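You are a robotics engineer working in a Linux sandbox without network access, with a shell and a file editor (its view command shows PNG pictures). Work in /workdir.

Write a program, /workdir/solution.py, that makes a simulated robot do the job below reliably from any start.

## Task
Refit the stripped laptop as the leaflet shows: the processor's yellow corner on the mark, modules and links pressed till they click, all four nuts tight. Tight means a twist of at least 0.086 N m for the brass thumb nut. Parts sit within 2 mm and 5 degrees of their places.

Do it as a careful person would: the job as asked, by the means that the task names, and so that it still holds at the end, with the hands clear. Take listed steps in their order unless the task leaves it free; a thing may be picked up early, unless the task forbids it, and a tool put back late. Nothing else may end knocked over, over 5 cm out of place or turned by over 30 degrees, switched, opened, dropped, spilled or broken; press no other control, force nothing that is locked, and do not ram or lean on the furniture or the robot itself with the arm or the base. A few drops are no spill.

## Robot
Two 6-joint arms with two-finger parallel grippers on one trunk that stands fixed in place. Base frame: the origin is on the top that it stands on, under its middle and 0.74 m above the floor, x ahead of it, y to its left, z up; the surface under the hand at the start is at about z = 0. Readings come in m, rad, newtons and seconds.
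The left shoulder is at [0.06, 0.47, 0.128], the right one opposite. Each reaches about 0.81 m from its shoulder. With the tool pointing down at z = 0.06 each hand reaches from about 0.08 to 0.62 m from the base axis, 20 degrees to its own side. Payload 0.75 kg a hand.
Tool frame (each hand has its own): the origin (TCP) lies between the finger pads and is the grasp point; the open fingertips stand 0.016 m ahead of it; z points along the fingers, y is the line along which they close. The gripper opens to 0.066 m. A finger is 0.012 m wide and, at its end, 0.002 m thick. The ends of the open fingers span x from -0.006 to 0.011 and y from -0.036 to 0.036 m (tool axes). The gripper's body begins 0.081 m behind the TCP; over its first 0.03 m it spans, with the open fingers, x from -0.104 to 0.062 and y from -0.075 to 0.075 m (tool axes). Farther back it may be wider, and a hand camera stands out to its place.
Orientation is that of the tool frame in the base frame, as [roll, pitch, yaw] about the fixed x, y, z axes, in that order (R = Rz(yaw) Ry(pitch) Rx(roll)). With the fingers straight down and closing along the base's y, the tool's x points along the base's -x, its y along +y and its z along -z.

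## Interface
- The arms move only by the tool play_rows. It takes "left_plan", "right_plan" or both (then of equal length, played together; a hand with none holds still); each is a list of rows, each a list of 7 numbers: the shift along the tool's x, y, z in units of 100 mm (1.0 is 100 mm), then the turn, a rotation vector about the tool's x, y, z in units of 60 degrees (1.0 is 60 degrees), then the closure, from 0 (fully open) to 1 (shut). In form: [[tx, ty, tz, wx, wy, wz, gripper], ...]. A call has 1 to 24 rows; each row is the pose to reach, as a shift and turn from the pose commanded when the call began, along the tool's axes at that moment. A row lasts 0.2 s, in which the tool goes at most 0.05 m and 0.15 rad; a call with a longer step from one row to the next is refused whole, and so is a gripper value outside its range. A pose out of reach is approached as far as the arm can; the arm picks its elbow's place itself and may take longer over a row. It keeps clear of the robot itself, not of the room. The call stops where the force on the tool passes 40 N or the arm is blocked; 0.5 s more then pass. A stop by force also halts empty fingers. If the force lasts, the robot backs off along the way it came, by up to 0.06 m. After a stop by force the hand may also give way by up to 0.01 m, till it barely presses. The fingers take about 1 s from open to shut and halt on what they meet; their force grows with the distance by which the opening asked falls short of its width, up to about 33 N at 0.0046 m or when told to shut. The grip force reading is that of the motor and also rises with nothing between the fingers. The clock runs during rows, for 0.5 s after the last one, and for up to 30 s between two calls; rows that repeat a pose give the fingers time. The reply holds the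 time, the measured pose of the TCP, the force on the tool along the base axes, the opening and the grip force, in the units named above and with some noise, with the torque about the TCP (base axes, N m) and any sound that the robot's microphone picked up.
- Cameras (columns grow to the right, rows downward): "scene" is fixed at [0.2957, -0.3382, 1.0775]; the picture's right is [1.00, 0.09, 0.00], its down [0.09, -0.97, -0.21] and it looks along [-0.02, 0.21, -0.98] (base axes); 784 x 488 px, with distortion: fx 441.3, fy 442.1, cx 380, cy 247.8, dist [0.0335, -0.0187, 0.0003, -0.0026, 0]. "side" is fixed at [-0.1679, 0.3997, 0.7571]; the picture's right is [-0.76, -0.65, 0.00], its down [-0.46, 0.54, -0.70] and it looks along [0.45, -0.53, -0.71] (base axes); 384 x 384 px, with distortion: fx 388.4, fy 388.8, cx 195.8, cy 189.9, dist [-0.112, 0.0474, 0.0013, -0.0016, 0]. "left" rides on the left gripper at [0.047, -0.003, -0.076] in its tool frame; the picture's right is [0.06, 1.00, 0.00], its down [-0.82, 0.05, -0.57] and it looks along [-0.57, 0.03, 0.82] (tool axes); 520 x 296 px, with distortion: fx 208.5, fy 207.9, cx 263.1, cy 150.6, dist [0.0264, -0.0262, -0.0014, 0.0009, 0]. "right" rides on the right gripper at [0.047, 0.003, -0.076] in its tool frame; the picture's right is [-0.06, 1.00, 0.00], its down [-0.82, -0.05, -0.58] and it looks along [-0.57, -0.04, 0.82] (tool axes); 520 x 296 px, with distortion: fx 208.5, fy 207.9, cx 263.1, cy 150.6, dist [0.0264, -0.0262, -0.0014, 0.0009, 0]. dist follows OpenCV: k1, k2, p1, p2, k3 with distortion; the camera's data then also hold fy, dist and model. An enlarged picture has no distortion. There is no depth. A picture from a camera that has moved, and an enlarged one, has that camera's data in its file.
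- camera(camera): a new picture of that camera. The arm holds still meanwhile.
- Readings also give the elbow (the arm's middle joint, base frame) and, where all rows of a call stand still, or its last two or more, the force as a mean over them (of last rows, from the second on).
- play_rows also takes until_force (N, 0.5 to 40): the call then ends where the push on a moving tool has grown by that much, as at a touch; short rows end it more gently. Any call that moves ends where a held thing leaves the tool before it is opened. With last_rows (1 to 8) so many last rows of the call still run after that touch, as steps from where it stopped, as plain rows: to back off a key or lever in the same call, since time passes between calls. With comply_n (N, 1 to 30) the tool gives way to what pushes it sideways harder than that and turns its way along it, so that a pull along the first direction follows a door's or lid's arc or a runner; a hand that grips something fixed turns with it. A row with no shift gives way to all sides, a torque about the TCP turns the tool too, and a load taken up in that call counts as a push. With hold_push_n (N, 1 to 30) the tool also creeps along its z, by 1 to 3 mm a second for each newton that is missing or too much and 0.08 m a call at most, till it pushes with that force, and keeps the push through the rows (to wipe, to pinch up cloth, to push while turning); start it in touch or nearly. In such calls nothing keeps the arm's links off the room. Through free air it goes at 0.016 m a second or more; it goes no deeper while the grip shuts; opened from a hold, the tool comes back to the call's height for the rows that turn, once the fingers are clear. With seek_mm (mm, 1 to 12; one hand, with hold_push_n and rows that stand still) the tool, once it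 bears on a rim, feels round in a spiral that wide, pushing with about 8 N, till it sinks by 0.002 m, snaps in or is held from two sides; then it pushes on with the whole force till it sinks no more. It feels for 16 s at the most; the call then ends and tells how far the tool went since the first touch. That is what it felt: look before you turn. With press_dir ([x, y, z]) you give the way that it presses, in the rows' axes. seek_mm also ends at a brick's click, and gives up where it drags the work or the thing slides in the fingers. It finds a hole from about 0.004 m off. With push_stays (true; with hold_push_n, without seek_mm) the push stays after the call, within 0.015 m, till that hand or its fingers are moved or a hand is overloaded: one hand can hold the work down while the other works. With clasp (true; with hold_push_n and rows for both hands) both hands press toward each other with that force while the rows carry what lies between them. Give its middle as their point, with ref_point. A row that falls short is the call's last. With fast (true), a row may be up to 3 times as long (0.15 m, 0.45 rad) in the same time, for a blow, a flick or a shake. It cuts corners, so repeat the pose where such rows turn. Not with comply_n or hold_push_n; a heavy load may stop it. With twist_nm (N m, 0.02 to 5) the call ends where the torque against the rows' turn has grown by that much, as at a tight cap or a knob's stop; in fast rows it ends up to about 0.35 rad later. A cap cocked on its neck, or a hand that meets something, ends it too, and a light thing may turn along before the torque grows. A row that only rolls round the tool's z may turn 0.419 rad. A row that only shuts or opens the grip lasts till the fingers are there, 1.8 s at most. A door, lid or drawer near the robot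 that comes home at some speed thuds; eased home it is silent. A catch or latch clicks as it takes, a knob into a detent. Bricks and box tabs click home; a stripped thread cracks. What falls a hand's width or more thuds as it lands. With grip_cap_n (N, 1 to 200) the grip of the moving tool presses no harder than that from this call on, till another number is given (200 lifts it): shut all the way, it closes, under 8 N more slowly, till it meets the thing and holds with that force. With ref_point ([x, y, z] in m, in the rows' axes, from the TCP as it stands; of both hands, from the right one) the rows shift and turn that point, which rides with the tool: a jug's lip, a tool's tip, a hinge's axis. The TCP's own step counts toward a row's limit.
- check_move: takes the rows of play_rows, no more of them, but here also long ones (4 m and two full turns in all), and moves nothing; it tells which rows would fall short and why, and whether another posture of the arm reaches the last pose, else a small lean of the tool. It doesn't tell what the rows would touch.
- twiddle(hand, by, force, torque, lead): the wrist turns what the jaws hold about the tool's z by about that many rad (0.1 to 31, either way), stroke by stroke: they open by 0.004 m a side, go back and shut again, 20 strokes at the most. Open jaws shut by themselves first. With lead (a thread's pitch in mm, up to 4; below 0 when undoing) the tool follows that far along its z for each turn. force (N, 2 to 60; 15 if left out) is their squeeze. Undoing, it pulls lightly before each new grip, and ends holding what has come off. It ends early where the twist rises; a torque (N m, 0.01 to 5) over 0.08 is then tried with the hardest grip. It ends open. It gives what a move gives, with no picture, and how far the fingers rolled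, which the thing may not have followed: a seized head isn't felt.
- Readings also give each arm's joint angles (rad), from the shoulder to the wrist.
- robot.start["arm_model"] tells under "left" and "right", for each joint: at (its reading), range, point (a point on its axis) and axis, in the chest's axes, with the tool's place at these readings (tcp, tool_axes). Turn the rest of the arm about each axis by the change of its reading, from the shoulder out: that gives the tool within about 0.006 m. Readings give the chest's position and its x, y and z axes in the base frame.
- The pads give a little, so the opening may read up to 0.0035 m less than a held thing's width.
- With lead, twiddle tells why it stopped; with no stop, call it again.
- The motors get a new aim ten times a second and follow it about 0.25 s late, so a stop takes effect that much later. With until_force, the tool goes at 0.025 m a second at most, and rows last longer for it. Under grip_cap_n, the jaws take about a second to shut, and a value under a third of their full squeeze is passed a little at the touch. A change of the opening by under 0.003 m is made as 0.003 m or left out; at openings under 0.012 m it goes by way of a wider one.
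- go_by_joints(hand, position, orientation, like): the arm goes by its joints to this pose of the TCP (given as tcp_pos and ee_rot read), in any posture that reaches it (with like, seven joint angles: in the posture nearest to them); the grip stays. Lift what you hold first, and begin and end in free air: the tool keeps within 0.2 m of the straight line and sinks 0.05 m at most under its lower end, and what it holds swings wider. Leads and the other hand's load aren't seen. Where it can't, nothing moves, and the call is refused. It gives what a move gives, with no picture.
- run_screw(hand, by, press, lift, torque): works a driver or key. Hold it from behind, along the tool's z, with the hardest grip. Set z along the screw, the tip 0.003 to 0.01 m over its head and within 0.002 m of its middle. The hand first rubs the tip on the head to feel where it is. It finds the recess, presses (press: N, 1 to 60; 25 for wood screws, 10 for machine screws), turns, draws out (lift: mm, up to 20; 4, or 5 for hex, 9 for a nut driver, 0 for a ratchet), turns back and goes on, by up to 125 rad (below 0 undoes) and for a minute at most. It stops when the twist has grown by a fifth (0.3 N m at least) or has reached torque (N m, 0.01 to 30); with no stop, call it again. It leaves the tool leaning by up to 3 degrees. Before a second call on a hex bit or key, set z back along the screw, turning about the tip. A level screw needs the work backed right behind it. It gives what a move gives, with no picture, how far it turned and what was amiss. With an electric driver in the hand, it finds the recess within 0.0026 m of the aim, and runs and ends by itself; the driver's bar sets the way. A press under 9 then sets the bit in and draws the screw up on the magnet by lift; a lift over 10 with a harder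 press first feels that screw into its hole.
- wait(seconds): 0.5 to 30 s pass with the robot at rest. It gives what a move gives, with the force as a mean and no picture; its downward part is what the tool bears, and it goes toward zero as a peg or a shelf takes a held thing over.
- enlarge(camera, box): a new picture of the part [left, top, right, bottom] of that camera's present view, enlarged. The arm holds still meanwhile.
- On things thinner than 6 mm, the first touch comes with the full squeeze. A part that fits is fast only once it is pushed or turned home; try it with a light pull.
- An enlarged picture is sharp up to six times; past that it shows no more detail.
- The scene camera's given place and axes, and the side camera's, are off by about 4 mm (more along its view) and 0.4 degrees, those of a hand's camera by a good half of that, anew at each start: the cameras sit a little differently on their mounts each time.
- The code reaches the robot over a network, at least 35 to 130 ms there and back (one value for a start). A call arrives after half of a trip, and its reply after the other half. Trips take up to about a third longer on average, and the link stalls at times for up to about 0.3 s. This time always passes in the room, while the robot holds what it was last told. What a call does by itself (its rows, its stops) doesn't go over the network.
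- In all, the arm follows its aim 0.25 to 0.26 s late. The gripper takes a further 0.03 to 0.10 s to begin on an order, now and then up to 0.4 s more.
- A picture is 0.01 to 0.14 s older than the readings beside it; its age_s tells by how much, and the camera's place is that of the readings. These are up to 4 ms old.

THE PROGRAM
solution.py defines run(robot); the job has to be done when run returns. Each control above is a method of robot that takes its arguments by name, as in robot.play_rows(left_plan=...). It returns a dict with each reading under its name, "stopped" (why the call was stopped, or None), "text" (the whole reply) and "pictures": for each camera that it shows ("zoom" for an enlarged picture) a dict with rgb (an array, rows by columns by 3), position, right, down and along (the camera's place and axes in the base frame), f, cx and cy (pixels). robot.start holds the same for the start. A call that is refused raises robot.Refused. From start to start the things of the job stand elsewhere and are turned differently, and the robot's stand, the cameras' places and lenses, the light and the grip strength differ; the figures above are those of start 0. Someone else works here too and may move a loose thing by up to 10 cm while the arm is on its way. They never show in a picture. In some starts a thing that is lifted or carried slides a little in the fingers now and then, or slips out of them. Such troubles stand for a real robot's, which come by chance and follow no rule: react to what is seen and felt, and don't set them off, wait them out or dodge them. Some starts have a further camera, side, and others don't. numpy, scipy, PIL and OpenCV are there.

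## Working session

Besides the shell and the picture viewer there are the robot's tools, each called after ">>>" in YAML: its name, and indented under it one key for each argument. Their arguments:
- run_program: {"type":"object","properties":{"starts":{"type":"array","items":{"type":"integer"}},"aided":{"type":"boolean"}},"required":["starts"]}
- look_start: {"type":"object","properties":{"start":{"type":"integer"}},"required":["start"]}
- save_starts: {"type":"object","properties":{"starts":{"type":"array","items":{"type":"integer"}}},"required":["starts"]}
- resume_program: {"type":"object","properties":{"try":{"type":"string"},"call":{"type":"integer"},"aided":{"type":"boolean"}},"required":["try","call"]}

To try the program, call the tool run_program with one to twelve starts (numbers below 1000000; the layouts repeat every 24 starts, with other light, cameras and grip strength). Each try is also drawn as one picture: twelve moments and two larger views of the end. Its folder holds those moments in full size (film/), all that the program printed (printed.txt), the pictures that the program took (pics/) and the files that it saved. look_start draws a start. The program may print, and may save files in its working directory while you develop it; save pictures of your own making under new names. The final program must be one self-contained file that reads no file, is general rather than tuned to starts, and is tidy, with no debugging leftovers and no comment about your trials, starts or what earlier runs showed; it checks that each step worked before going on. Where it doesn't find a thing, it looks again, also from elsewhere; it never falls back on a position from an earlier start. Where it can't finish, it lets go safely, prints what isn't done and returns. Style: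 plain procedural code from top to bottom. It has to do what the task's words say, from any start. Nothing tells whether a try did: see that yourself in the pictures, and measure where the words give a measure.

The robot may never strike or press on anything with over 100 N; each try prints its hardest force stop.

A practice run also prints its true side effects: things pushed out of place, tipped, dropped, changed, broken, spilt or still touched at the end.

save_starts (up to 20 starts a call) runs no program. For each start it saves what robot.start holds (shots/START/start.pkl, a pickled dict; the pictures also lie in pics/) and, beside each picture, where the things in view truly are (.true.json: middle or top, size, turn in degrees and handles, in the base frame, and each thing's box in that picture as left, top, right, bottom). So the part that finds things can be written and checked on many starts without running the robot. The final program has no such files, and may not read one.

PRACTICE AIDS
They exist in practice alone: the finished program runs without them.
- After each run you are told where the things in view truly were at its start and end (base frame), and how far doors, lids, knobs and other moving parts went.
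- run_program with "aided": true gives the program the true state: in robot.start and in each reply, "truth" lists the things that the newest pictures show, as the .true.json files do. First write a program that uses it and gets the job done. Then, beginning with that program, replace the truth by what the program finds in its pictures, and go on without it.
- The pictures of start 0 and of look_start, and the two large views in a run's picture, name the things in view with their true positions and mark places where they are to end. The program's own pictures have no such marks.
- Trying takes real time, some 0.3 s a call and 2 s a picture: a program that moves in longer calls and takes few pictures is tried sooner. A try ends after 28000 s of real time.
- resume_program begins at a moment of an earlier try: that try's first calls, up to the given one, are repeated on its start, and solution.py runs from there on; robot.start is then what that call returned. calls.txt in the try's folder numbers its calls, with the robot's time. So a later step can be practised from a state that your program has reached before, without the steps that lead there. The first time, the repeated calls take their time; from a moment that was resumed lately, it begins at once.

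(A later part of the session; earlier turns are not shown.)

```bash
cd /workdir && cat src/c_arm.py
```

```text
# ------------------------------------------------------------------ the arms

HANDS = ("left", "right")
UPPER_ARM, FOREARM, HAND, WIDEST = (0.0595, 0, 0.3), 0.3, 0.1998, 0.066
DOWN, TIP = pose(turn=np.diag([-1.0, 1.0, -1.0])), pose([0, 0, 0.016])
STIFFNESS = np.array([43, 265, 227, 10, 37, 10.0])
# What may be amiss in an arm's readings: its six joints' zeros, its camera's mount, its stand and its fingers' seat.
ARM_DOUBT = np.r_[0.012, 0.02, 0.02, [0.05] * 3, [3 * MM] * 3, [0.005] * 3, [6 * MM] * 2, 2 * MM, 0.002, 0.002, 0.008,
                  1.2 * MM, 0.6 * MM, 0.5 * MM]
ARM_DRIFT = np.r_[[0.0003] * 3, [0.0006] * 3, [0] * 6, 0.25 * MM, 0.25 * MM, 0.1 * MM, 0, 0, 0.0005, 0, 0, 0]
NUDGE = np.r_[[0] * 12, 7 * MM, 7 * MM, 0, 0, 0, 0.02, 0, 0, 0]
VIEW_DOUBT = np.r_[0.12 * MM, 0.12 * MM, 0.35 * MM, 0.003, 0.003, 0.001]


def about(axis, angle):
    return pose(turn=np.eye(3)[axis] * angle)


def raised(place, height):
    return pose([0, 0, height]) @ place


def tool_at(arm, q):
    elbow = pose(arm["shoulder"]) @ about(2, q[0]) @ about(1, q[1]) @ pose(UPPER_ARM) @ about(1, q[2])
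    return elbow @ pose([0, 0, FOREARM], [0, 0, q[3]]) @ about(1, q[4]) @ pose([0, 0, HAND], [0, 0, q[5]])


def joints_at(arm, tool):
    """The joint angles, elbow up, for a pose of the tool; the arm is stretched toward a pose out of reach."""
    wrist = tool[:3, 3] - HAND * tool[:3, 2] - arm["shoulder"]
    upper, kink = norm(UPPER_ARM), np.arctan2(UPPER_ARM[0], UPPER_ARM[2])
    bend = np.arccos(np.clip((wrist @ wrist - upper ** 2 - FOREARM ** 2) / (2 * upper * FOREARM), -1, 1))
    waist = np.arctan2(wrist[1], wrist[0])
    lift = np.arctan2(norm(wrist[:2]), wrist[2]) - np.arctan2(FOREARM * np.sin(bend), upper + FOREARM * np.cos(bend))
    rest = (about(2, waist) @ about(1, lift + bend))[:3, :3].T @ tool[:3, :3]
    return np.array([waist, lift - kink, bend + kink, np.arctan2(rest[1, 2], rest[0, 2]),
                     np.arccos(np.clip(rest[2, 2], -1, 1)), np.arctan2(rest[2, 1], -rest[2, 0])])


def true_tool(arm, q=None, errors=None):
    """Where the tool truly is at these readings of the joints."""
    errors = arm["errors"] if errors is None else errors
    return pose(errors[12:15], errors[15:18]) @ tool_at(arm, (arm["q"] if q is None else q) + errors[:6]) @ pose(errors[18:])


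def mount(arm, errors):
    return pose(errors[6:9], errors[9:12]) @ arm["eye"]


def readings_for(arm, tool):
    """The readings of the joints at which the tool truly has this pose."""
    errors = arm["errors"]
    return joints_at(arm, inverse(pose(errors[12:15], errors[15:18])) @ tool @ pose(-errors[18:])) - errors[:6]


def read_tool(reply, hand):
    return pose(reply[hand + "_tcp_pos"], Rotation.from_euler("xyz", reply[hand + "_ee_rot"]).as_matrix())


def new_arm(start, hand):
    arm = {"hand": hand, "side": 1 if hand == "left" else -1, "closure": 0.0, "held": None, "busy": True,
           "lead": np.zeros(6),
           "shoulder": np.add(start["chest position"], start["arm_model"][hand]["point"][1]),
           "eye": inverse(read_tool(start, hand)) @ as_view(start["pictures"][hand])["pose"],
           "lens": as_view(start["pictures"][hand]), "errors": np.r_[[0] * 18, 1.4 * MM, 0, 0], "doubt": np.diag(ARM_DOUBT ** 2)}
    take_readings(arm, start)
    return arm


def take_readings(arm, reply):
    hand = arm["hand"]
    arm["q"] = joints_at(arm, read_tool(reply, hand))
    arm["opening"] = reply[hand + "_opening"]
    arm["force"] = np.array(reply.get(hand + "_mean force", reply[hand + "_force"]))
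    arm["twist"] = reply[hand + "_moment"][2]


def friction_leads(arm, q):
    """By how much each joint's command leads the joint while it turns backward, and forward."""
    tool = tool_at(arm, q)
    wrist, tip = [norm(carry(tool, [0, 0, -back])[:2] - arm["shoulder"][:2]) for back in (HAND, 0)]
    sag = np.array([0, 2 - 47 * wrist, -8.5, 0, 1 - 69 * (tip - wrist), 0])
    friction = np.array([2.6, 29 * wrist, 7, 3, 4, 3])
    return 0.001 * (sag - friction), 0.001 * (sag + friction)


def leads_toward(arm, start, goal, lead):
    """The leads for going from start to goal: by their friction for the joints that turn, else as they are."""
    backward, forward = friction_leads(arm, goal)
    return np.where(np.abs(goal - start) > 0.004, np.where(goal > start, forward, backward), lead)


def levers(arm):
    """How the fingertips shift and turn, in the base's axes, with each joint."""
    tool = true_tool(arm)
    steps = [gap(tool @ TIP, true_tool(arm, arm["q"] + step) @ TIP) for step in 1e-4 * np.eye(6)]
    return np.kron(np.eye(2), tool[:3, :3]) @ np.transpose(steps) / 1e-4


def row_between(start, goal, closure):
    return [*(gap(start, goal) / np.repeat([0.1, np.pi / 3], 3)).tolist(), closure]


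def play(cell, arm, aims, **options):
    """Play rows through the given commands (joint angles). Returns why they were stopped, or None."""
    way = [arm["q"] + arm["lead"]]
    for aim in aims:
        step = gap(tool_at(arm, way[-1]), tool_at(arm, aim))
        rows = max(norm(step[:3]) / 0.048, norm(step[3:]) / 0.146)
        way += list(np.linspace(way[-1], aim, int(1.4 * rows) + 2 if rows > 1 else 2)[1:])
    for first in range(1, len(way), 24):
        chunk, commanded = way[first:first + 24], tool_at(arm, way[first - 1])
        rows = [row_between(commanded, tool_at(arm, aim), arm["closure"]) for aim in chunk]
        reply = cell["robot"].play_rows(**{arm["hand"] + "_plan": rows}, **options)
        take_readings(arm, reply)
        cell["heard"] += [reply["heard"]] if "heard" in reply else []
        short = [key for key in reply if "out of reach" in key]
        arm["lead"] = np.zeros(6) if reply["stopped"] or short else chunk[-1] - arm["q"]
        if "left the tool" in str(reply["stopped"]):
            arm["held"] = None
        if reply["stopped"] or short:
            return reply["stopped"] or short[0]
    return None


def way_between(arm, start, goal):
    """Joint angles along a way on which the tool swings round the shoulder at an even radius and height."""
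    ends = [tool_at(arm, q) for q in (start, goal)]
    first, last = [(end[0, 3] - arm["shoulder"][0]) + 1j * (end[1, 3] - arm["shoulder"][1]) for end in ends]
    count = int(max(norm(ends[1][:3, 3] - ends[0][:3, 3]) / 0.006, np.abs(goal - start).max() / 0.025)) + 1
    way = []
    for share in np.arange(1, count) / count:
        tool = tool_at(arm, start + share * (goal - start))
        spot = (abs(first) + share * (abs(last) - abs(first))) * np.exp(1j * (np.angle(first) + share * np.angle(last / first)))
        tool[:3, 3] = [*(arm["shoulder"][:2] + [spot.real, spot.imag]), (1 - share) * ends[0][2, 3] + share * ends[1][2, 3]]
        way.append(joints_at(arm, tool))
    return way + [goal]


def move(cell, arm, *tools, pace=0.045):
    """Move the tool through true poses, at most pace a row, with each joint's command ahead of it by its friction."""
    way = [arm["q"]]
    for tool in tools:
        way += way_between(arm, way[-1], readings_for(arm, tool))
    lead, anchor, aims, pending = arm["lead"], arm["q"], [], None
    last = tool_at(arm, anchor + lead)
    for q in way[1:]:
        lead, anchor = leads_toward(arm, anchor, q, lead), np.where(np.abs(q - anchor) > 0.004, q, anchor)
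        step = gap(last, tool_at(arm, q + lead))
        if pending is not None and (norm(step[:3]) > pace or norm(step[3:]) > 0.14):
            aims.append(pending)
            last = tool_at(arm, pending)
        pending = q + lead
    return play(cell, arm, aims + [pending])


def miss(arm, target):
    """How far the fingertips are from where target has them."""
    return (true_tool(arm) @ TIP - target @ TIP)[:3, 3]


def steer(cell, arm, target, aside):
    """Come straight down to target in even steps, learning from each how far the commands must lead.

    Comes again from above till the fingertips end within aside of their line. Returns whether they do."""
    for slack in aside * np.array([1, 1, 1.3, 2]):
        off = miss(arm, target)
        if norm(off[:2]) > 2.5 * MM or off[2] < 7 * MM:
            move(cell, arm, raised(target, max(off[2], 11 * MM)), pace=0.01)
        top, forces = max(miss(arm, target)[2], 0), []
        arm["bias"], arm["unloaded"] = leads_toward(arm, arm["q"], readings_for(arm, target), arm["lead"]), 2.0
        for step, height in enumerate(np.linspace(top, 0, int(top / 0.003) + 2)[1:]):
            if play(cell, arm, [readings_for(arm, raised(target, height)) + arm["bias"]]) or arm["force"][2] > 9:
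                return False
            arm["bias"] = arm["bias"] + max(0.45, 1 / (step + 1.5)) * (arm["lead"] - arm["bias"])
            forces.append(arm["force"][2])
        arm["unloaded"] = max(np.median(forces), 1.5)
        if norm(miss(arm, target)[:2]) < slack:
            return True
    return False


def lower(cell, arm, target, beyond):
    """Go on down from where steer has led, till something bears the hand or it is by beyond under target."""
    height = (true_tool(arm, arm["q"] + arm["lead"] - arm["bias"]) @ TIP - target @ TIP)[2, 3]
    for _ in range(14):
        way_left = miss(arm, target)[2] + beyond
        height -= min(way_left, 2.5 * MM)
        if (way_left < 0.8 * MM or arm["force"][2] > arm["unloaded"] + 3.5
                or play(cell, arm, [readings_for(arm, raised(target, height)) + arm["bias"]])):
            break


def push(cell, arm, force):
    """Push straight down by so many newtons more, on something that the hand already touches."""
    return play(cell, arm, [arm["q"] + arm["lead"] - share * force * levers(arm)[2] / STIFFNESS for share in (0.5, 1)])


def relax(cell, arm):
    """Take all push off the hand, where it is."""
    return play(cell, arm, [arm["q"] + np.mean(friction_leads(arm, arm["q"]), axis=0)] * 2)


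def set_opening(cell, arm, opening):
    arm["closure"] = float(np.clip((WIDEST - opening) / WIDEST, 0, 1))
    return play(cell, arm, [arm["q"] + arm["lead"]] * 3)
```

```bash
cd /workdir && cat src/d_seeing.py src/e_planning.py
```

```text
# ------------------------------------------------------------------ looking

SURE, LIKELY = 0.6, 0.35


def enlarged(cell, camera, lens, points=None):
    """A new picture without distortion: the camera's whole view, or the part of it that holds these points."""
    size = np.array(lens["rgb"].shape[1::-1])
    spots = np.array([[0, 0], size]) if points is None else np.clip(project(lens, points), 0, size)
    half = size / 2 * np.clip((np.ptp(spots, axis=0) / size).max(), 1 / 6, 1)
    middle = np.clip((spots.min(axis=0) + spots.max(axis=0)) / 2, half, size - half)
    frame = np.r_[middle - half, middle + half].round().astype(int).tolist()
    return as_view(cell["robot"].enlarge(camera=camera, box=frame)["pictures"]["zoom"])


def camera_at(arm, q, errors):
    return true_tool(arm, q, errors) @ mount(arm, errors)


def look(cell, arm, points=None):
    """A picture of the hand's camera, with its true pose and with what the fingers hide."""
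    view = enlarged(cell, arm["hand"], dict(arm["lens"], pose=camera_at(arm, arm["q"], arm["errors"])), points)
    view["q"] = joints_at(arm, view["pose"] @ inverse(arm["eye"]))
    view["pose"] = camera_at(arm, view["q"], arm["errors"])
    view["blind"] = [carry(inverse(mount(arm, arm["errors"])), (bulk + [0, arm["opening"] / 2, 0]) * [1, side, 1])
                     for bulk in FINGER_BULK for side in (-1, 1)]
    return view


def corners(model, place, margin=0.0):
    low, high = model["low"] - margin, model["high"] + margin
    return carry(place, [(x, y, z) for x in (low[0], high[0]) for y in (low[1], high[1]) for z in (low[2], high[2])])


def cropped(view, points):
    size = np.array(view["rgb"].shape[1::-1])
    spots = project(view, points)
    first = np.clip(spots.min(axis=0), 0, size - 24).astype(int)
    last = np.clip(spots.max(axis=0), first + 24, size).astype(int)
    return dict(view, rgb=view["rgb"][first[1]:last[1], first[0]:last[0]], centre=view["centre"] - first)


def learn(arm, view, model, place=None, covers=()):
    """Fit a model whose place is known (the tool's, if none is given), and lay what differs to the arm's errors.

    A fit well off the expected place counts only where it is clearly better: then the laptop has been nudged."""
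    def seen(errors):
        return inverse(camera_at(arm, view["q"], errors)) @ (true_tool(arm, view["q"], errors) if place is None else place)

    def attempt(guess, search, nudge):
        unsure = arm["doubt"] + np.diag(ARM_DRIFT ** 2 + (nudge * NUDGE) ** 2)
        doubt = slope @ unsure @ slope.T + lever @ np.diag(VIEW_DOUBT ** 2) @ lever.T
        found, share, knowledge = fit([view], model, guess, doubt, search, covers, prior)
        return found, share - 0.07 * bool(nudge), 0.2 * knowledge, unsure, doubt

    expected = seen(arm["errors"])
    slope = np.transpose([gap(expected, seen(arm["errors"] + step)) for step in 1e-5 * np.eye(len(ARM_DOUBT))]) / 1e-5
    view["pose"] = camera_at(arm, view["q"], arm["errors"])
    prior = view["pose"] @ expected
    tip = inverse(prior) @ true_tool(arm, view["q"]) @ TIP
    lever = np.transpose([gap(np.eye(4), tip @ pose(step[:3], step[3:]) @ inverse(tip)) for step in 1e-5 * np.eye(6)]) / 1e-5
    spread = np.sqrt(np.trace((slope @ arm["doubt"] @ slope.T)[:2, :2]))
    best = attempt(prior, np.clip(4 * spread, 0.002, 0.016), 0)
    for shift in sorted(((u, v, 0) for u in range(-2, 3) for v in range(-2, 3)), key=norm)[:21]:
        if best[1] < 0.5:
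            best = max(best, attempt(prior @ pose(0.014 * np.array(shift)), 0.012, 3), key=by_score)
    sideways = [(2.7 * MM, 0, 0), (-2.7 * MM, 0, 0), (0, 2.7 * MM, 0), (0, -2.7 * MM, 0)]
    best = max([best] + [attempt(best[0] @ pose(shift), 0.002, 1) for shift in sideways], key=by_score)
    found, share, knowledge, unsure, doubt = best
    if share < 0.4:
        return False
    gain = unsure @ slope.T
    arm["errors"] = arm["errors"] + gain @ np.linalg.solve(doubt, gap(prior, found))
    unsure = unsure - gain @ knowledge @ np.linalg.solve(np.eye(6) + doubt @ knowledge, gain.T)
    arm["doubt"] = (unsure + unsure.T) / 2
    view["pose"] = camera_at(arm, view["q"], arm["errors"])
    return True


def discord(view, model, place, covers):
    """How unlike the model's colours are those that the view shows on its upper faces."""
    faces = paint(view, model, place)
    faces[hidden_pixels(view, covers)] = -1
    kernel = np.ones((3, 3), np.uint8)
    faces[cv2.erode(faces, kernel) != cv2.dilate(faces, kernel)] = -1
    offs, weights = [], []
    for face, area in zip(*np.unique(faces[(faces >= 0) & (faces % 2 == 0)], return_counts=True)):
        off = tints(np.median(view["rgb"][faces == face], axis=0)) - tints(model["colours"][face])
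        offs.append(off * [0.6, 0.6, 0.2] if model["shiny"][face] else off)
        weights.append(area ** 0.25)
    if not offs:
        return 1.0
    offs = np.array(offs)
    offs[:, 2] -= np.clip(np.average(offs[:, 2], weights=weights), -0.2, 0.2)
    return float(np.average(np.minimum(np.linalg.norm(offs, axis=1), 1), weights=weights))


def match(views, model, guess, doubt, search, covers=(), prior=None):
    """The fitted pose, and a score that is near 1 where edges and colours suit."""
    views = [cropped(view, corners(model, guess, 1.5 * search + 5 * MM)) for view in views]
    place, share, _ = fit(views, model, guess, doubt, search, covers, prior)
    return place, share - 0.7 * discord(views[-1], model, place, covers)


def by_score(found):
    return found[1]


def levelled(place):
    return pose(place[:3, 3], [0, 0, heading(place)])


def recognise(views, kind, guess, search, covers=()):
    """The likeliest pose near guess of a thing that may lie aslant, or turned so that it looks much the same."""
    def attempt(place, reach, tilt):
        found, score = match(views, kind["model"], place, [reach, reach, 0.006, tilt, tilt, 0.15], reach, covers)
        return found, score - 0.4 * tilt

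    def turned(place, tilt):
        return [attempt(place @ pose(kind["pivot"], [0, 0, turn]) @ pose(-kind["pivot"]), 0.003, tilt) for turn in kind["alike"]]

    flat = attempt(levelled(guess), search, 0.005)
    best = max([flat] + turned(flat[0], 0.005), key=by_score)
    middle = (kind["model"]["low"] + kind["model"]["high"]) / 2
    tilts = [(0, 0)] + [(0.22, 0), (-0.22, 0), (0, 0.22), (0, -0.22)] * int(best[1] < SURE)
    aslant = max([attempt(guess, search, 0.15)]
                 + [attempt(best[0] @ pose(middle, [a, b, 0]) @ pose(-middle), search, 0.15) for a, b in tilts], key=by_score)
    return best if best[1] > aslant[1] else max([aslant] + turned(aslant[0], 0.15), key=by_score)


def sightings(view, kind, around, reach, count):
    """Where within reach of a point the view seems to show things of this kind, with a score for each."""
    model, places = kind["model"], []
    turns = np.arange(0, 1 if kind["round"] else 360, 10) * DEG
    span = norm(model["high"] - model["low"])
    for rough, _ in likely_places(view, model, pose(around), reach, turns[::2], 2 * count + 4, 14 + 90 * span):
        nearby = cropped(view, corners(model, rough, 0.7 * span))
        places += likely_places(nearby, model, pose(rough[:3, 3]), 0.15 * span, turns, 1, 45)
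    return [recognise([view], kind, place, 0.005) for place, _ in sorted(places, key=by_score)[::-1][:count]]


def overview(cell):
    """The scene camera's picture of the work place, put together from enlarged pieces."""
    lens, times = cell["scene"], 3
    size = np.array(lens["rgb"].shape[1::-1])
    whole = dict(lens, f=lens["f"] * times, centre=(lens["centre"] + 0.5) * times - 0.5,
                 rgb=np.zeros((*size[::-1] * times, 3), np.float32))
    area = np.stack(np.meshgrid(np.linspace(-0.53, 0.53, 40), np.linspace(-0.3, 0.33, 30), [0.0]), axis=-1)
    spots = np.clip(project(lens, carry(cell["laptop"], area.reshape(-1, 3))), 0, size - 1)
    step = size / times - 12
    first = spots.min(axis=0)
    for piece in np.unique((spots - first) // step, axis=0):
        corner = np.clip(first + piece * step - 6, 0, size - size / times)
        frame = np.r_[corner, corner + size / times].astype(int).tolist()
        view = as_view(cell["robot"].enlarge(camera="scene", box=frame)["pictures"]["zoom"])
        scale = whole["f"] / view["f"]
        cv2.warpAffine(view["rgb"], np.c_[scale * np.eye(2), whole["centre"] - scale * view["centre"]],
                       tuple(size * times), whole["rgb"], cv2.INTER_LINEAR, cv2.BORDER_TRANSPARENT)
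    return whole


# ------------------------------------------------------------------ choosing how to hold things and where to go

LEANS = np.radians([0, 10, -10, 20, -20, 28, -28, 35, -35])
SAFE_HEIGHT = 0.052


def relief(cell, without=None):
    """The height in mm of all that is known to lie about, on a millimetre grid round the laptop."""
    standing = [(cell["mat"], cell["laptop"]), (cell["bench"], cell["laptop"])] + cell["rests"]
    standing += [(thing["kind"]["model"], thing["pose"]) for thing in cell["loose"] if thing is not without]
    tops = []
    for model, place in standing:
        points = carry(inverse(cell["laptop"]) @ place, model["walls"][:, 0]) / MM
        tops += [points[first:last] for first, last in model["runs"]]
    heights = np.zeros((1500, 1500), np.uint8)
    for top in sorted(tops, key=lambda top: top[:, 2].max()):
        fill(heights, top[None, :, :2] + 750, round(top[:, 2].max()))
    return cv2.dilate(heights, np.ones((3, 3), np.uint8))


def clearance(cell, heights, points):
    """How far the points are above what lies under them."""
    points = carry(inverse(cell["laptop"]), points)
    column, row = np.clip(points[:, :2] / MM + 750.5, 0, 1499).astype(int).T
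    return points[:, 2] - heights[row, column] * MM


def both_fingers(tool, opening):
    right = FINGERTIP + [0, opening / 2, 0]
    return carry(tool, np.r_[right, right * [1, -1, 1]])


def room_behind(cell, points):
    """How far the points are from the leaflet, which leans back behind the mat, and from the wall beyond it."""
    u, v, z = carry(inverse(cell["laptop"]), points).T
    leaflet = np.maximum(0.87 * (0.218 + 0.57 * z - v), np.maximum(np.abs(u) - 0.255, z - 0.28))
    return np.minimum(leaflet, 0.41 - v).min()


def strain(cell, arm, tool):
    """How awkward a pose is for the arm: 0 at ease, and infinite where it cannot or must not go."""
    q, body = readings_for(arm, tool), carry(tool, GRIPPER_BODY)
    margins = np.array([(q[2] - 0.62) / 0.45, (3.0 - q[2]) / 0.2, (1.17 - q[1]) / 0.08,
                        (76 * DEG + arm["side"] * q[0]) / (7 * DEG), (2.3 - abs(q[3])) / 0.8,
                        (q[4] - 0.35) / 0.4, (2.15 - q[4]) / 0.12, (2.9 - abs(q[5])) / 0.5,
                        (norm(tool[:2, 3] - arm["shoulder"][:2]) - 0.115) / 0.09,
                        (np.linalg.norm(body[:, :2], axis=1).min() - 0.04) / 0.04,
                        (room_behind(cell, body) - 0.008) / 0.02])
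    return np.inf if margins.min() < 0 else float((np.maximum(1 - margins, 0) ** 2).sum())


def hold_for(grip, flip, lean):
    """The tool's pose in the part's frame. A leaning finger has its lowest corner near the point of the grip."""
    u, v, tip, _, along_u, _ = grip
    slant = np.clip(lean / (20 * DEG), -1, 1)
    tip += (5.1 - 4.1 * abs(slant)) * abs(np.sin(lean))
    facing = pose(np.array([u, v, tip]) * MM, [0, 0, flip + along_u * np.pi / 2])
    return facing @ DOWN @ about(1, lean) @ pose(np.array([4.1 * slant - 2.4, 0, -16]) * MM)


def roomiest(cell, heights, tool, width, spares):
    """The widest of the openings that lets the fingertips in as low as any, and how far they are from touching."""
    openings = [min(width + spare * MM, WIDEST) for spare in spares]
    rooms = [min(clearance(cell, heights, both_fingers(tool, (each + width) / 2)).min(),
                 clearance(cell, heights, both_fingers(tool, each)).min(), 0.002) for each in openings]
    best = int(np.argmax(np.array(rooms) > max(rooms) - 0.3 * MM))
    return openings[best], rooms[best]


def cost_at(cell, arm, heights, place, hold, width):
    """What speaks against having the part at place in this hold, with the opening that suits there."""
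    tool = place @ hold
    cost = strain(cell, arm, tool) + strain(cell, arm, raised(tool, 0.03))
    if cost == np.inf or clearance(cell, heights, carry(tool, GRIPPER_BODY[:-1])).min() < 0.008:
        return np.inf, WIDEST, 0.0
    opening, room = roomiest(cell, heights, tool, width, (16, 11, 7))
    return cost + 40 * max(0.0, width + 0.011 - opening), opening, room


def ways_to_take(cell, thing, place, heights):
    """Every hold in which a hand can take the thing from this place, the easiest first."""
    kind, ways = thing["kind"], []
    flips = np.arange(0, 360, 15 if kind["round"] else 180) * DEG
    for arm in cell["arms"]:
        for rank, grip in enumerate(kind["grips"]):
            for lean in LEANS[5:] if kind["toppled"] else LEANS:
                for flip in flips:
                    hold, width = hold_for(grip, flip, lean), grip[5] * MM
                    cost, opening, room = cost_at(cell, arm, heights, place, hold, width)
                    if cost < np.inf:
                        lift = np.clip(1.2 * MM - room, 0, (grip[3] - grip[2]) * MM)
                        cost += 0.3 * rank + 2 * lean ** 2 - 0.3 * lean + 150 * lift + 1000 * max(0.0, -room - lift)
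                        ways.append({"arm": arm, "hold": raised(hold, lift), "width": width, "opening": opening,
                                     "lean": lean, "cost": cost + 0.15 * np.abs(readings_for(arm, place @ hold) - arm["q"]).max()})
    return sorted(ways, key=lambda way: way["cost"])


def best_goal(cell, way, goals, heights):
    """Of the (pose, cost) goals, the one that is best reached in this hold: its whole cost and its pose."""
    best = np.inf, None
    for goal, extra in goals:
        if extra < best[0]:
            cost, _, room = cost_at(cell, way["arm"], heights, goal, way["hold"], way["width"])
            cost += extra + 1500 * max(0.0, -room - 1.5 * MM)
            best = (cost, goal) if cost < best[0] else best
    return best


def best_way(cell, thing, place, goals, heights, upright=False, checked=False):
    """The easiest way to bring the thing from place to one of the goals in one hold, or None."""
    best = {"cost": np.inf}
    ways = [way for way in ways_to_take(cell, thing, place, heights) if not upright or way["lean"] == 0]
    for way in ways[:40]:
        if way["cost"] < best["cost"]:
            cost, goal = best_goal(cell, way, goals, heights)
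            if way["cost"] + cost < best["cost"] and (not checked or can_reach(cell, way["arm"], place @ way["hold"])):
                best = dict(way, cost=way["cost"] + cost, goal=goal)
    return best if best["cost"] < np.inf else None


def can_reach(cell, arm, tool):
    """Ask the robot whether the arm gets to this pose without meeting its own body."""
    way = [tool_at(arm, arm["q"])]
    for stage in (raised(tool, 0.06), tool):
        q = way_between(arm, joints_at(arm, way[-1]), readings_for(arm, stage))
        way += [tool_at(arm, q[k]) for k in np.linspace(0, len(q) - 1, 6).astype(int)[1:]]
    rows = [row_between(tool_at(arm, arm["q"] + arm["lead"]), each, arm["closure"]) for each in way[1:]]
    answer = cell["robot"].check_move(**{arm["hand"] + "_plan": rows})
    short = "".join(str(why) for key, why in answer.items() if "fall short" in key)
    return not ("robot's body" in short and str(len(rows)) in short.split("(")[0])


def spun(kind, place):
    """The poses that are as good as place: for a round thing, any turn of it."""
    return [place @ about(2, turn) for turn in np.arange(0, 360, 20 if kind["round"] else 360) * DEG]


def landings(cell, thing, heights):
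    """Places in the battery's bay, or on the battery once that is in, where the thing can be set down for a new hold."""
    kind, places = thing["kind"], []
    for u in (0, -35, 35, -65, 65):
        for turn in np.arange(0, 1 if kind["round"] else 360, 45) * DEG:
            place = cell["laptop"] @ pose([u * MM, -70 * MM, 0], [0, 0, turn])
            under = -clearance(cell, heights, carry(place, kind["model"]["points"] * [1.3, 1.15, 0]))
            if np.ptp(under) < 0.5 * MM:
                places.append(raised(place, under.max()))
    return places


def plan(cell, thing, seat):
    """How to take the thing: straight to its seat where one hold serves for both, else to a landing on the way."""
    kind, heights = thing["kind"], relief(cell, thing)
    if kind["toppled"]:
        tipped = [each @ pose([0, 0, 8.5 * MM], [0, np.pi / 3, 0]) @ pose([0, 0, -7.5 * MM], [0, 0, flip])
                  for each in landings(cell, thing, heights) for flip in (0, np.pi)]
        way = best_way(cell, thing, thing["pose"], [(each, 0.0) for each in tipped], heights, False, True)
        return way and dict(way, final=False)
    seats = [(each, 0.0) for each in spun(kind, seat)]
    direct = best_way(cell, thing, thing["pose"], seats, heights, kind["round"], True)
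    if direct and direct["cost"] < 3.5:
        return dict(direct, final=True)
    stages = []
    for place in landings(cell, thing, heights):
        onward = best_way(cell, thing, place, seats, heights, kind["round"])
        if onward:
            stages += [(each, onward["cost"] + 2.5) for each in spun(kind, place)]
    relay = best_way(cell, thing, thing["pose"], sorted(stages, key=by_score), heights, False, True)
    if direct and (not relay or direct["cost"] < relay["cost"]):
        return dict(direct, final=True)
    return relay and dict(relay, final=False)


def outline_of(arm, tool):
    """Points of the gripper and of what it holds."""
    held = [corners(arm["held"]["kind"]["model"], tool @ inverse(arm["hold"]))] if arm["held"] else []
    return np.vstack([carry(tool, GRIPPER_BODY), both_fingers(tool, arm["opening"])] + held)


def travel(cell, arm, tool):
    """Go to a pose over everything on the table, low, and clear of the leaflet. The other arm makes room."""
    for other in cell["arms"]:
        if other is not arm and other["busy"]:
            park(cell, other)
    arm["busy"] = True
    here = true_tool(arm)
    if norm(gap(here, tool)[:3]) < 0.045 and norm((tool - here)[:2, 3]) < 0.022 and norm(gap(here, tool)[3:]) < 0.3:
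        return move(cell, arm, tool, pace=0.015)
    routes = []
    for radius in (1.0, 0.44, 0.36):
        stops = [raised(end, max(0.0, SAFE_HEIGHT - outline_of(arm, end)[:, 2].min())) for end in (here, tool)]
        for k, end in enumerate(stops[:]):
            out = np.r_[end[:2, 3] - arm["shoulder"][:2], 0]
            stops.insert(k + 1, pose(-out * max(0.0, 1 - radius / norm(out))) @ end)
        joints = [readings_for(arm, stop) for stop in stops]
        passed = [outline_of(arm, true_tool(arm, q)) for a, b in zip(joints, joints[1:]) for q in way_between(arm, a, b)[::3]]
        extra = max(0.0, SAFE_HEIGHT - np.vstack(passed)[:, 2].min())
        routes.append(([raised(stop, extra) for stop in stops], min(room_behind(cell, np.vstack(passed)), 0.015)))
        if routes[-1][1] >= 0.015:
            break
    stops = max(routes, key=by_score)[0]
    return move(cell, arm, *stops) or move(cell, arm, tool, pace=0.015)


def park(cell, arm, outward=0.06):
    """Put the arm aside, out of the scene camera's and the other arm's way, with its command set to its readings."""
    place = pose(arm["shoulder"] + [0.17, arm["side"] * outward, 0.12], [0, 0, np.arctan2(arm["side"] * outward, 0.17)])
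    here = true_tool(arm)
    move(cell, arm, raised(here, max(0.0, 0.1 - here[2, 3])), place @ DOWN)
    arm["busy"] = outward < 0
    here = tool_at(arm, arm["q"])
    with suppress(cell["robot"].Refused):
        take_readings(arm, cell["robot"].go_by_joints(hand=arm["hand"], position=here[:3, 3].tolist(),
                                                     orientation=Rotation.from_matrix(here[:3, :3]).as_euler("xyz").tolist()))
        arm["lead"] = np.zeros(6)
```

```bash
cd /workdir && cat src/f_finding.py src/g_job.py
```

```text
# ------------------------------------------------------------------ finding the laptop and the parts

SCENE_DOUBT = [0.02, 0.02, 0.008, 0.003, 0.003, 0.05]


def find_laptop(cell):
    """Find the laptop with the scene camera. Returns the overview, or None."""
    view, rest = enlarged(cell, "scene", cell["scene"]), pose([0.3, 0, 0], [0, 0, -np.pi / 2])
    guesses = likely_places(view, cell["bench"], rest, (0.15, 0.3), np.arange(-20, 21, 4) * DEG, 4, 110)
    found = [match([view], cell["bench"], guess, SCENE_DOUBT, 0.012) for guess, _ in guesses]
    cell["laptop"] = max(found, key=by_score, default=[rest])[0]
    whole = overview(cell)
    place, score = match([whole], cell["bench"], cell["laptop"], SCENE_DOUBT, 0.004)
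    cell["laptop"] = pose([*place[:2, 3], 0], [0, 0, heading(place)])
    return whole if score > 0.25 else None


def survey_table(cell, view):
    """Set the scene camera's pose right by the laptop, and look for the missing parts in its overview."""
    place, score = max((match([view], cell["bench"], cell["laptop"], SCENE_DOUBT, reach) for reach in (0.004, 0.012)), key=by_score)
    if score > 0.25:
        cell["scene"]["pose"] = view["pose"] = cell["laptop"] @ inverse(place) @ view["pose"]
    survey(cell, view, carry(cell["laptop"], [0, 0.015, 0.009]), (0.32, 0.53))


def calibrate(cell, arm):
    """Learn the arm's errors from its fingertips and from views of the laptop in unlike postures."""
    views = []
    for u, v, turn, lean in [(150, 0, 1.5, 0), (100, -60, 1.5, 0), (40, -60, -0.75, 0.4), (150, -60, -0.75, 0.4),
                             (150, 60, -1.5, 0.4), (150, 60, -2.3, -0.35)]:
        spot = carry(cell["laptop"], [-u * MM * arm["side"], v * MM, 0.1])
        inward = np.arctan2(*(arm["shoulder"] - spot)[1::-1])
        tool = pose(spot, [0, 0, inward + turn * arm["side"]]) @ DOWN @ about(1, lean)
        if strain(cell, arm, tool) < np.inf and not travel(cell, arm, tool):
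            if not views:
                tips = dict(look(cell, arm, both_fingers(true_tool(arm), arm["opening"] + 0.02)), blind=[])
                learn(arm, tips, fingertips(arm["opening"]))
            views.append(look(cell, arm))
            learn(arm, views[-1], cell["bench"], cell["laptop"])
    if len(views) < 3:
        return False
    arm["doubt"] = np.diag(ARM_DOUBT ** 2)
    learn(arm, tips, fingertips(arm["opening"]))
    return sum(learn(arm, view, cell["bench"], cell["laptop"]) for view in views) > 2


def overlap(one, other):
    """Whether two sightings are of the same thing: the middle of one lies on the other."""
    for a, b in ((one, other), (other, one)):
        model = a["kind"]["model"]
        spot = (inverse(a["pose"]) @ b["pose"])[:2, 3]
        if (spot > 0.9 * model["low"][:2]).all() and (spot < 0.9 * model["high"][:2]).all():
            return True
    return False


def missing(cell, name):
    return len(cell["kinds"][name]["seats"]) > sum(thing["kind"]["name"] == name for thing in cell["loose"] + cell["fitted"])


def survey(cell, view, around, reach):
    """Add to the known loose things those that are still missing and that the view shows within reach of a point."""
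    candidates = []
    for kind in cell["kinds"].values():
        if missing(cell, kind["name"]):
            for place, score in sightings(view, kind, around, reach, len(kind["seats"]) + 2):
                candidates.append(({"kind": kind, "pose": place}, score))
    for thing, score in sorted(candidates, key=lambda each: (each[0]["kind"]["name"] == "nut", -each[1])):
        name = thing["kind"]["name"]
        known = cell["loose"] + [other for other in cell["fitted"] + cell["mirages"] if other["kind"]["name"] == name]
        if score > 0.25 and missing(cell, name) and not any(overlap(thing, other) for other in known):
            cell["loose"].append(thing)


def nearest(cell, name, seat):
    things = [thing for thing in cell["loose"] if thing["kind"]["name"] == name]
    return min(things, key=lambda thing: norm(gap(thing["pose"], seat)[:3]), default=None)


def search(cell, name, seat):
    """A loose thing of this name: one that is known, else one that the scene camera or a hand's camera finds."""
    for outward in (0.06, -0.17):
        if nearest(cell, name, seat) is None:
            for arm in cell["arms"]:
                park(cell, arm, outward)
            survey_table(cell, overview(cell))
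    for arm in cell["arms"]:
        for swing, radius in [(swing, radius) for radius in (0.3, 0.48) for swing in (-1.2, -0.75, -0.3, 0.15)]:
            turn = pose(arm["shoulder"] * [1, 1, 0], [0, 0, swing * arm["side"]])
            tool = turn @ pose([radius, 0, 0.16], [0, 0, np.pi]) @ DOWN
            if nearest(cell, name, seat) is None and strain(cell, arm, tool) < np.inf:
                travel(cell, arm, tool)
                set_opening(cell, arm, WIDEST)
                survey(cell, look(cell, arm), carry(turn, [radius, 0, 0.009]), 0.22)
    if nearest(cell, name, seat) is None:
        cell["mirages"] = []
    return nearest(cell, name, seat)


def forget(cell, thing):
    cell["loose"] = [other for other in cell["loose"] if other is not thing]


# ------------------------------------------------------------------ taking and putting

def close_look(cell, arm, thing, margin):
    return look(cell, arm, corners(thing["kind"]["model"], thing["pose"], margin))


def spot(cell, thing, way):
    """Go over the thing and see just how it lies. Returns whether it is there."""
    arm = way["arm"]
    travel(cell, arm, raised(thing["pose"] @ way["hold"] @ pose([0, 0, -0.03]), 0.025))
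    set_opening(cell, arm, WIDEST)
    view = close_look(cell, arm, thing, 0.025)
    found = [(kind, *recognise([view], kind, thing["pose"], 0.012))
             for kind in cell["kinds"].values() if kind["name"] == thing["kind"]["name"]]
    kind, place, score = max(found, key=lambda each: each[2])
    if score > LIKELY:
        thing.update(kind=kind, pose=place)
    return score > LIKELY


def grip(cell, arm, tool, width):
    """Come down to tool and shut the fingers. Returns whether they have met a thing of this width; else they open again."""
    opening = WIDEST * (1 - arm["closure"])
    if steer(cell, arm, raised(tool, 2.5 * MM), 1.5 * MM):
        lower(cell, arm, tool, 0)
    if norm(miss(arm, tool)[:2]) > 3 * MM or miss(arm, tool)[2] > 1.5 * MM:
        return False
    set_opening(cell, arm, 0)
    if -4 * MM < arm["opening"] - width < 2 * MM:
        return True
    set_opening(cell, arm, opening)
    return False


def take(cell, thing, way):
    """Grip the thing and lift it. Returns whether the hand holds it."""
    arm = way["arm"]
    travel(cell, arm, raised(thing["pose"] @ way["hold"], 0.022))
    view = close_look(cell, arm, thing, 0.008)
    place, score = match([view], thing["kind"]["model"], thing["pose"], [0.002] * 3 + [0.01, 0.01, 0.03], 0.004)
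    if score < 0.25:
        return False
    thing["pose"] = place
    set_opening(cell, arm, way["opening"])
    if grip(cell, arm, place @ way["hold"], way["width"]):
        arm.update(held=thing, hold=inverse(place) @ true_tool(arm), width=way["width"], origin=place)
        arm["hold"] = arm["hold"] @ pose([0, inverse(arm["hold"])[1, 3] - inverse(way["hold"])[1, 3], 0])
        cell["rests"].append((thing["kind"]["sole"], place))
        forget(cell, thing)
    move(cell, arm, raised(true_tool(arm), 0.03), pace=0.008)
    return holding(arm)


def holding(arm):
    """Whether the fingers still have their thing between them."""
    if arm["held"] and arm["opening"] < 0.5 * arm["width"]:
        arm["held"] = None
    return arm["held"] is not None


def check_hold(cell, arm):
    """See where the hand is over the laptop, and how the thing sits in the fingers."""
    thing = arm["held"]
    model = thing["kind"]["model"]
    view = look(cell, arm)
    learn(arm, view, cell["bench"], cell["laptop"], [(model, true_tool(arm, view["q"]) @ inverse(arm["hold"]))])
    thing["pose"] = true_tool(arm) @ inverse(arm["hold"])
    view = close_look(cell, arm, thing, 0.008)
    tool = true_tool(arm, view["q"])
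    guess = tool @ inverse(arm["hold"])
    place, score = match([view], model, guess, [1 * MM, 1 * MM, 0.4 * MM, 0.02, 0.02, 0.02], 0.003)
    if score < 0.5:
        slid = match([view], model, guess, [0.005] * 3 + [0.15] * 3, 0.01)
        place, score = slid if slid[1] > score + 0.1 else (place, score)
    if score > 0.25:
        arm["hold"] = inverse(place) @ tool


def land(cell, arm, tool, entry):
    """Come down from over tool till something bears the hand, past pins or guides that begin at the height entry."""
    steer(cell, arm, raised(tool, entry + 3 * MM), 1.1 * MM)
    lower(cell, arm, tool, 0.012)


def put(cell, arm, goal, entry=0.0, slack=0.006, tries=5):
    """Set the held thing down at goal. Returns whether it came down to within slack; the hand still grips it."""
    for _ in range(tries):
        travel(cell, arm, raised(goal @ arm["hold"], entry + 0.016))
        if not holding(arm):
            return False
        check_hold(cell, arm)
        land(cell, arm, goal @ arm["hold"], entry)
        if not holding(arm) or miss(arm, goal @ arm["hold"])[2] < slack:
            return holding(arm)
    return False


def let_go(cell, arm):
    """Open the fingers where they are, as far as there is room, and rise. Returns the thing."""
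    thing, arm["held"] = arm["held"], None
    thing["pose"] = true_tool(arm) @ inverse(arm["hold"])
    relax(cell, arm)
    set_opening(cell, arm, roomiest(cell, relief(cell), true_tool(arm), arm["width"], (12, 8, 5))[0])
    move(cell, arm, raised(true_tool(arm), 0.03), pace=0.008)
    return thing


def put_back(cell, arm):
    """Leave what the hand still holds where it was taken from."""
    if holding(arm):
        travel(cell, arm, raised(arm["origin"] @ arm["hold"], 0.016))
        land(cell, arm, arm["origin"] @ arm["hold"], 0)
    if holding(arm):
        cell["loose"].append(let_go(cell, arm))


def inspect(cell, arm, thing, seat):
    """Measure where a thing that was just let go lies. Returns whether that is on its seat."""
    model = thing["kind"]["model"]
    set_opening(cell, arm, WIDEST)
    learn(arm, look(cell, arm), cell["bench"], cell["laptop"], [(model, thing["pose"])])
    view = close_look(cell, arm, thing, 0.01)
    found = [match([view], model, guess, [0.003] * 3 + [0.04] * 3, 0.004) for guess in (seat, thing["pose"])]
    thing["pose"], score = max(found, key=by_score)
    off = gap(seat, thing["pose"])
    return score > LIKELY and norm(off[:2]) < 1.7 * MM and off[2] < 2.6 * MM and norm(off[3:]) < 3.5 * DEG


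# ------------------------------------------------------------------ pressing and screwing

STROKE, PITCH, NUT_GRIP = 2.75, 0.7 * MM, 35.3 * MM


def press(cell, arm, thing):
    """Press on a module or link with the shut fingertips till it clicks. Returns the arm that did it."""
    top = (0, 0, thing["kind"]["model"]["high"][2] / MM, 0, False, 0)
    ways = [(each, levelled(thing["pose"]) @ hold_for(top, flip, lean), 3 * lean ** 2 + 0.4 * (each is not arm))
            for each in cell["arms"] for flip in np.arange(4) * np.pi / 2 for lean in LEANS]
    arm, tool, _ = min(ways, key=lambda way: way[2] + strain(cell, *way[:2]) + 0.1 * norm(gap(true_tool(way[0]), way[1])))
    set_opening(cell, arm, 0)
    travel(cell, arm, raised(tool, 0.016))
    learn(arm, look(cell, arm), cell["bench"], cell["laptop"], [(thing["kind"]["model"], thing["pose"])])
    land(cell, arm, tool, 0)
    for _ in range(9):
        if "snap" in cell["heard"] or arm["force"][2] > 32 or push(cell, arm, 4):
            break
    relax(cell, arm)
    move(cell, arm, raised(tool, 0.025), pace=0.008)
    return arm


def seat_part(cell, arm, seat):
    """Lay the held part on its seat, and press it home if it is one that clicks. Returns whether that is done."""
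    thing, kind = arm["held"], arm["held"]["kind"]
    cell["heard"] = []
    put(cell, arm, seat, kind["entry"], (3.2 if kind["clicks"] else 2.2) * MM)
    if not holding(arm):
        return False
    done = inspect(cell, arm, let_go(cell, arm), seat)
    if kind["clicks"]:
        for _ in range(3):
            if done and "snap" not in cell["heard"]:
                arm = press(cell, arm, thing)
                done = inspect(cell, arm, thing, seat)
        done = "snap" in cell["heard"]
    if done:
        add_to_bench(cell, thing, seat)
    else:
        cell["loose"].append(thing)
    return done


def screwed(seat, turn):
    """The motion of a nut that is turned down by this angle on the stud at seat."""
    return pose(seat[:3, 3] - [0, 0, PITCH * turn / (2 * np.pi)], [0, 0, -turn]) @ pose(-seat[:3, 3])


def wound_back(arm, seat, tool):
    """The tool's pose, turned about the stud so that the wrist is at the beginning of a stroke."""
    return pose(seat[:3, 3], [0, 0, STROKE + readings_for(arm, tool)[5]]) @ pose(-seat[:3, 3]) @ tool


def stroke(cell, arm, seat, **options):
    """Turn the held nut down its stud till the wrist is near its end. Returns why that was stopped, or None."""
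    start, whole = true_tool(arm), max(STROKE - arm["q"][5], 0)
    turns = np.linspace(0, whole, int(whole / 0.135) + 2)[1:]
    return play(cell, arm, [readings_for(arm, screwed(seat, turn) @ start) + arm["lead"] for turn in turns], **options)


def withstands_pull(cell, arm):
    """Whether a light pull leaves the hand where it is; else it has risen by some millimetres."""
    start = true_tool(arm)
    for _ in range(16):
        if miss(arm, start)[2] > 4 * MM or push(cell, arm, -2.5):
            break
        if arm["force"][2] < -6.5:
            return not relax(cell, arm)
    return False


def withstands_twist(cell, arm):
    """Whether the wrist's command can be wound ahead of the wrist till it twists harder than is asked for."""
    for _ in range(6):
        play(cell, arm, [arm["q"] + arm["lead"] + [0, 0, 0, 0, 0, 0.012]] * 3)
        if arm["lead"][5] > 0.024:
            return True
    return False


def thread_on(cell, arm, seat):
    """Set the held nut on its stud and give it a first turn. Returns whether the thread has taken."""
    for attempt in range(9):
        aside = about(2, 2.4 * attempt)[:3, 0] * 0.9 * MM * (attempt > 2)
        goal = pose(aside) @ wound_back(arm, seat, seat @ arm["hold"]) @ inverse(arm["hold"])
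        if put(cell, arm, goal, tries=1):
            stroke(cell, arm, seat)
        if not holding(arm) or withstands_pull(cell, arm):
            return holding(arm)
    return False


def grip_anew(cell, arm, seat):
    """Let go of the nut, wind the wrist back over it and take it by its upper part. Returns whether it is held."""
    tool = pose([*seat[:2, 3], NUT_GRIP]) @ hold_for((0, 0, 0, 0, False, 0), 0, 0)
    tool = wound_back(arm, seat, tool)
    relax(cell, arm)
    set_opening(cell, arm, arm["width"] + 8 * MM)
    for attempt in range(3):
        move(cell, arm, raised(true_tool(arm), 0.015), raised(tool, 0.016))
        if attempt:
            learn(arm, look(cell, arm), cell["bench"], cell["laptop"])
        if grip(cell, arm, tool, arm["width"]):
            return True
    return False


def tighten(cell, arm, seat):
    """Turn the nut down, stroke by stroke. Returns whether it then withstands the twist."""
    for _ in range(14):
        if not grip_anew(cell, arm, seat):
            return False
        while arm["q"][5] < STROKE - 0.4 and stroke(cell, arm, seat, twist_nm=0.08):
            relax(cell, arm)
            if withstands_twist(cell, arm):
                return True
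    return False


def screw_on(cell, arm, seat):
    """Screw the held nut down on its stud. Returns whether it is tight, and None where it has not gone on at all."""
    thing = arm["held"]
    if not thread_on(cell, arm, seat):
        return put_back(cell, arm)
    tight = tighten(cell, arm, seat)
    seat = pose([*seat[:2, 3], NUT_FOOT * MM], seat[:3, :3])
    arm.update(held=thing, hold=inverse(seat) @ true_tool(arm))
    inspect(cell, arm, let_go(cell, arm), seat)
    add_to_bench(cell, thing, seat)
    return tight


# ------------------------------------------------------------------ the job

ORDER = [("blue speaker", 0), ("red speaker", 0), ("fan", 0), ("fan", 1), ("port board", 0), ("processor", 0),
         ("heat sink", 0), ("nut", 0), ("nut", 1), ("radio card", 0), ("drive", 0), ("drive", 1), ("memory module", 0),
         ("memory module", 1), ("battery", 0), ("nut", 2), ("nut", 3), ("red link", 0), ("yellow link", 0)]


def fetch(cell, name, seat):
    """Find a part of this name and take it. Returns the way in which it is held, or None."""
    thing = search(cell, name, seat)
    way = thing and plan(cell, thing, seat)
    if way and not spot(cell, thing, way):
        forget(cell, thing)
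        cell["mirages"].append(thing)
        return None
    way = way and plan(cell, thing, seat)
    return way if way and take(cell, thing, way) else None


def add_to_bench(cell, thing, seat):
    u, v, height = gap(cell["laptop"], seat)[:3] / MM
    cell["prisms"] += [(outline + [u, v], foot + height, top + height, colour) for outline, foot, top, colour in thing["kind"]["prisms"]]
    cell["bench"] = laptop_shape(cell["prisms"])
    cell["fitted"].append(thing)


def fit_part(cell, name, number):
    """Bring a part of this name to its seat, by way of a new hold where one won't do. Returns whether that worked."""
    seat = cell["laptop"] @ pose(np.array(cell["kinds"][name]["seats"][number]) * MM)
    for _ in range(10):
        way = fetch(cell, name, seat)
        if way and not way["final"]:
            put(cell, way["arm"], way["goal"])
            if holding(way["arm"]):
                cell["loose"].append({"kind": cell["kinds"][name], "pose": levelled(let_go(cell, way["arm"])["pose"])})
        elif way and name == "nut":
            tight = screw_on(cell, way["arm"], seat)
            if tight is not None:
                return tight
        elif way and seat_part(cell, way["arm"], seat):
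            return True
    return False


def get_ready(cell):
    """Find the laptop and the parts, and learn the arms' errors. Returns whether that worked."""
    for outward in (0.06, -0.17):
        for arm in cell["arms"]:
            park(cell, arm, outward)
        view = find_laptop(cell)
        if view:
            survey_table(cell, view)
            return all(calibrate(cell, arm) or calibrate(cell, arm) for arm in cell["arms"])
    return False


def run(robot):
    cell = {"robot": robot, "arms": [new_arm(robot.start, hand) for hand in HANDS], "kinds": all_kinds(),
            "scene": as_view(robot.start["pictures"]["scene"]), "mat": shape(mat_prisms(), 50), "prisms": laptop_prisms(),
            "bench": laptop_shape(laptop_prisms()), "loose": [], "fitted": [], "mirages": [], "rests": [], "heard": []}
    to_do = list(ORDER)
    try:
        if get_ready(cell):
            while to_do and fit_part(cell, *to_do[0]):
                to_do.pop(0)
    except robot.Refused as refusal:
        print("The robot refused a call:", refusal)
    for arm in sorted(cell["arms"], key=lambda arm: not arm["busy"]):
        with suppress(robot.Refused):
            put_back(cell, arm)
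            park(cell, arm)
    print("Not done: " + ", ".join(name for name, _ in to_do) if to_do else "All parts are fitted.")
```

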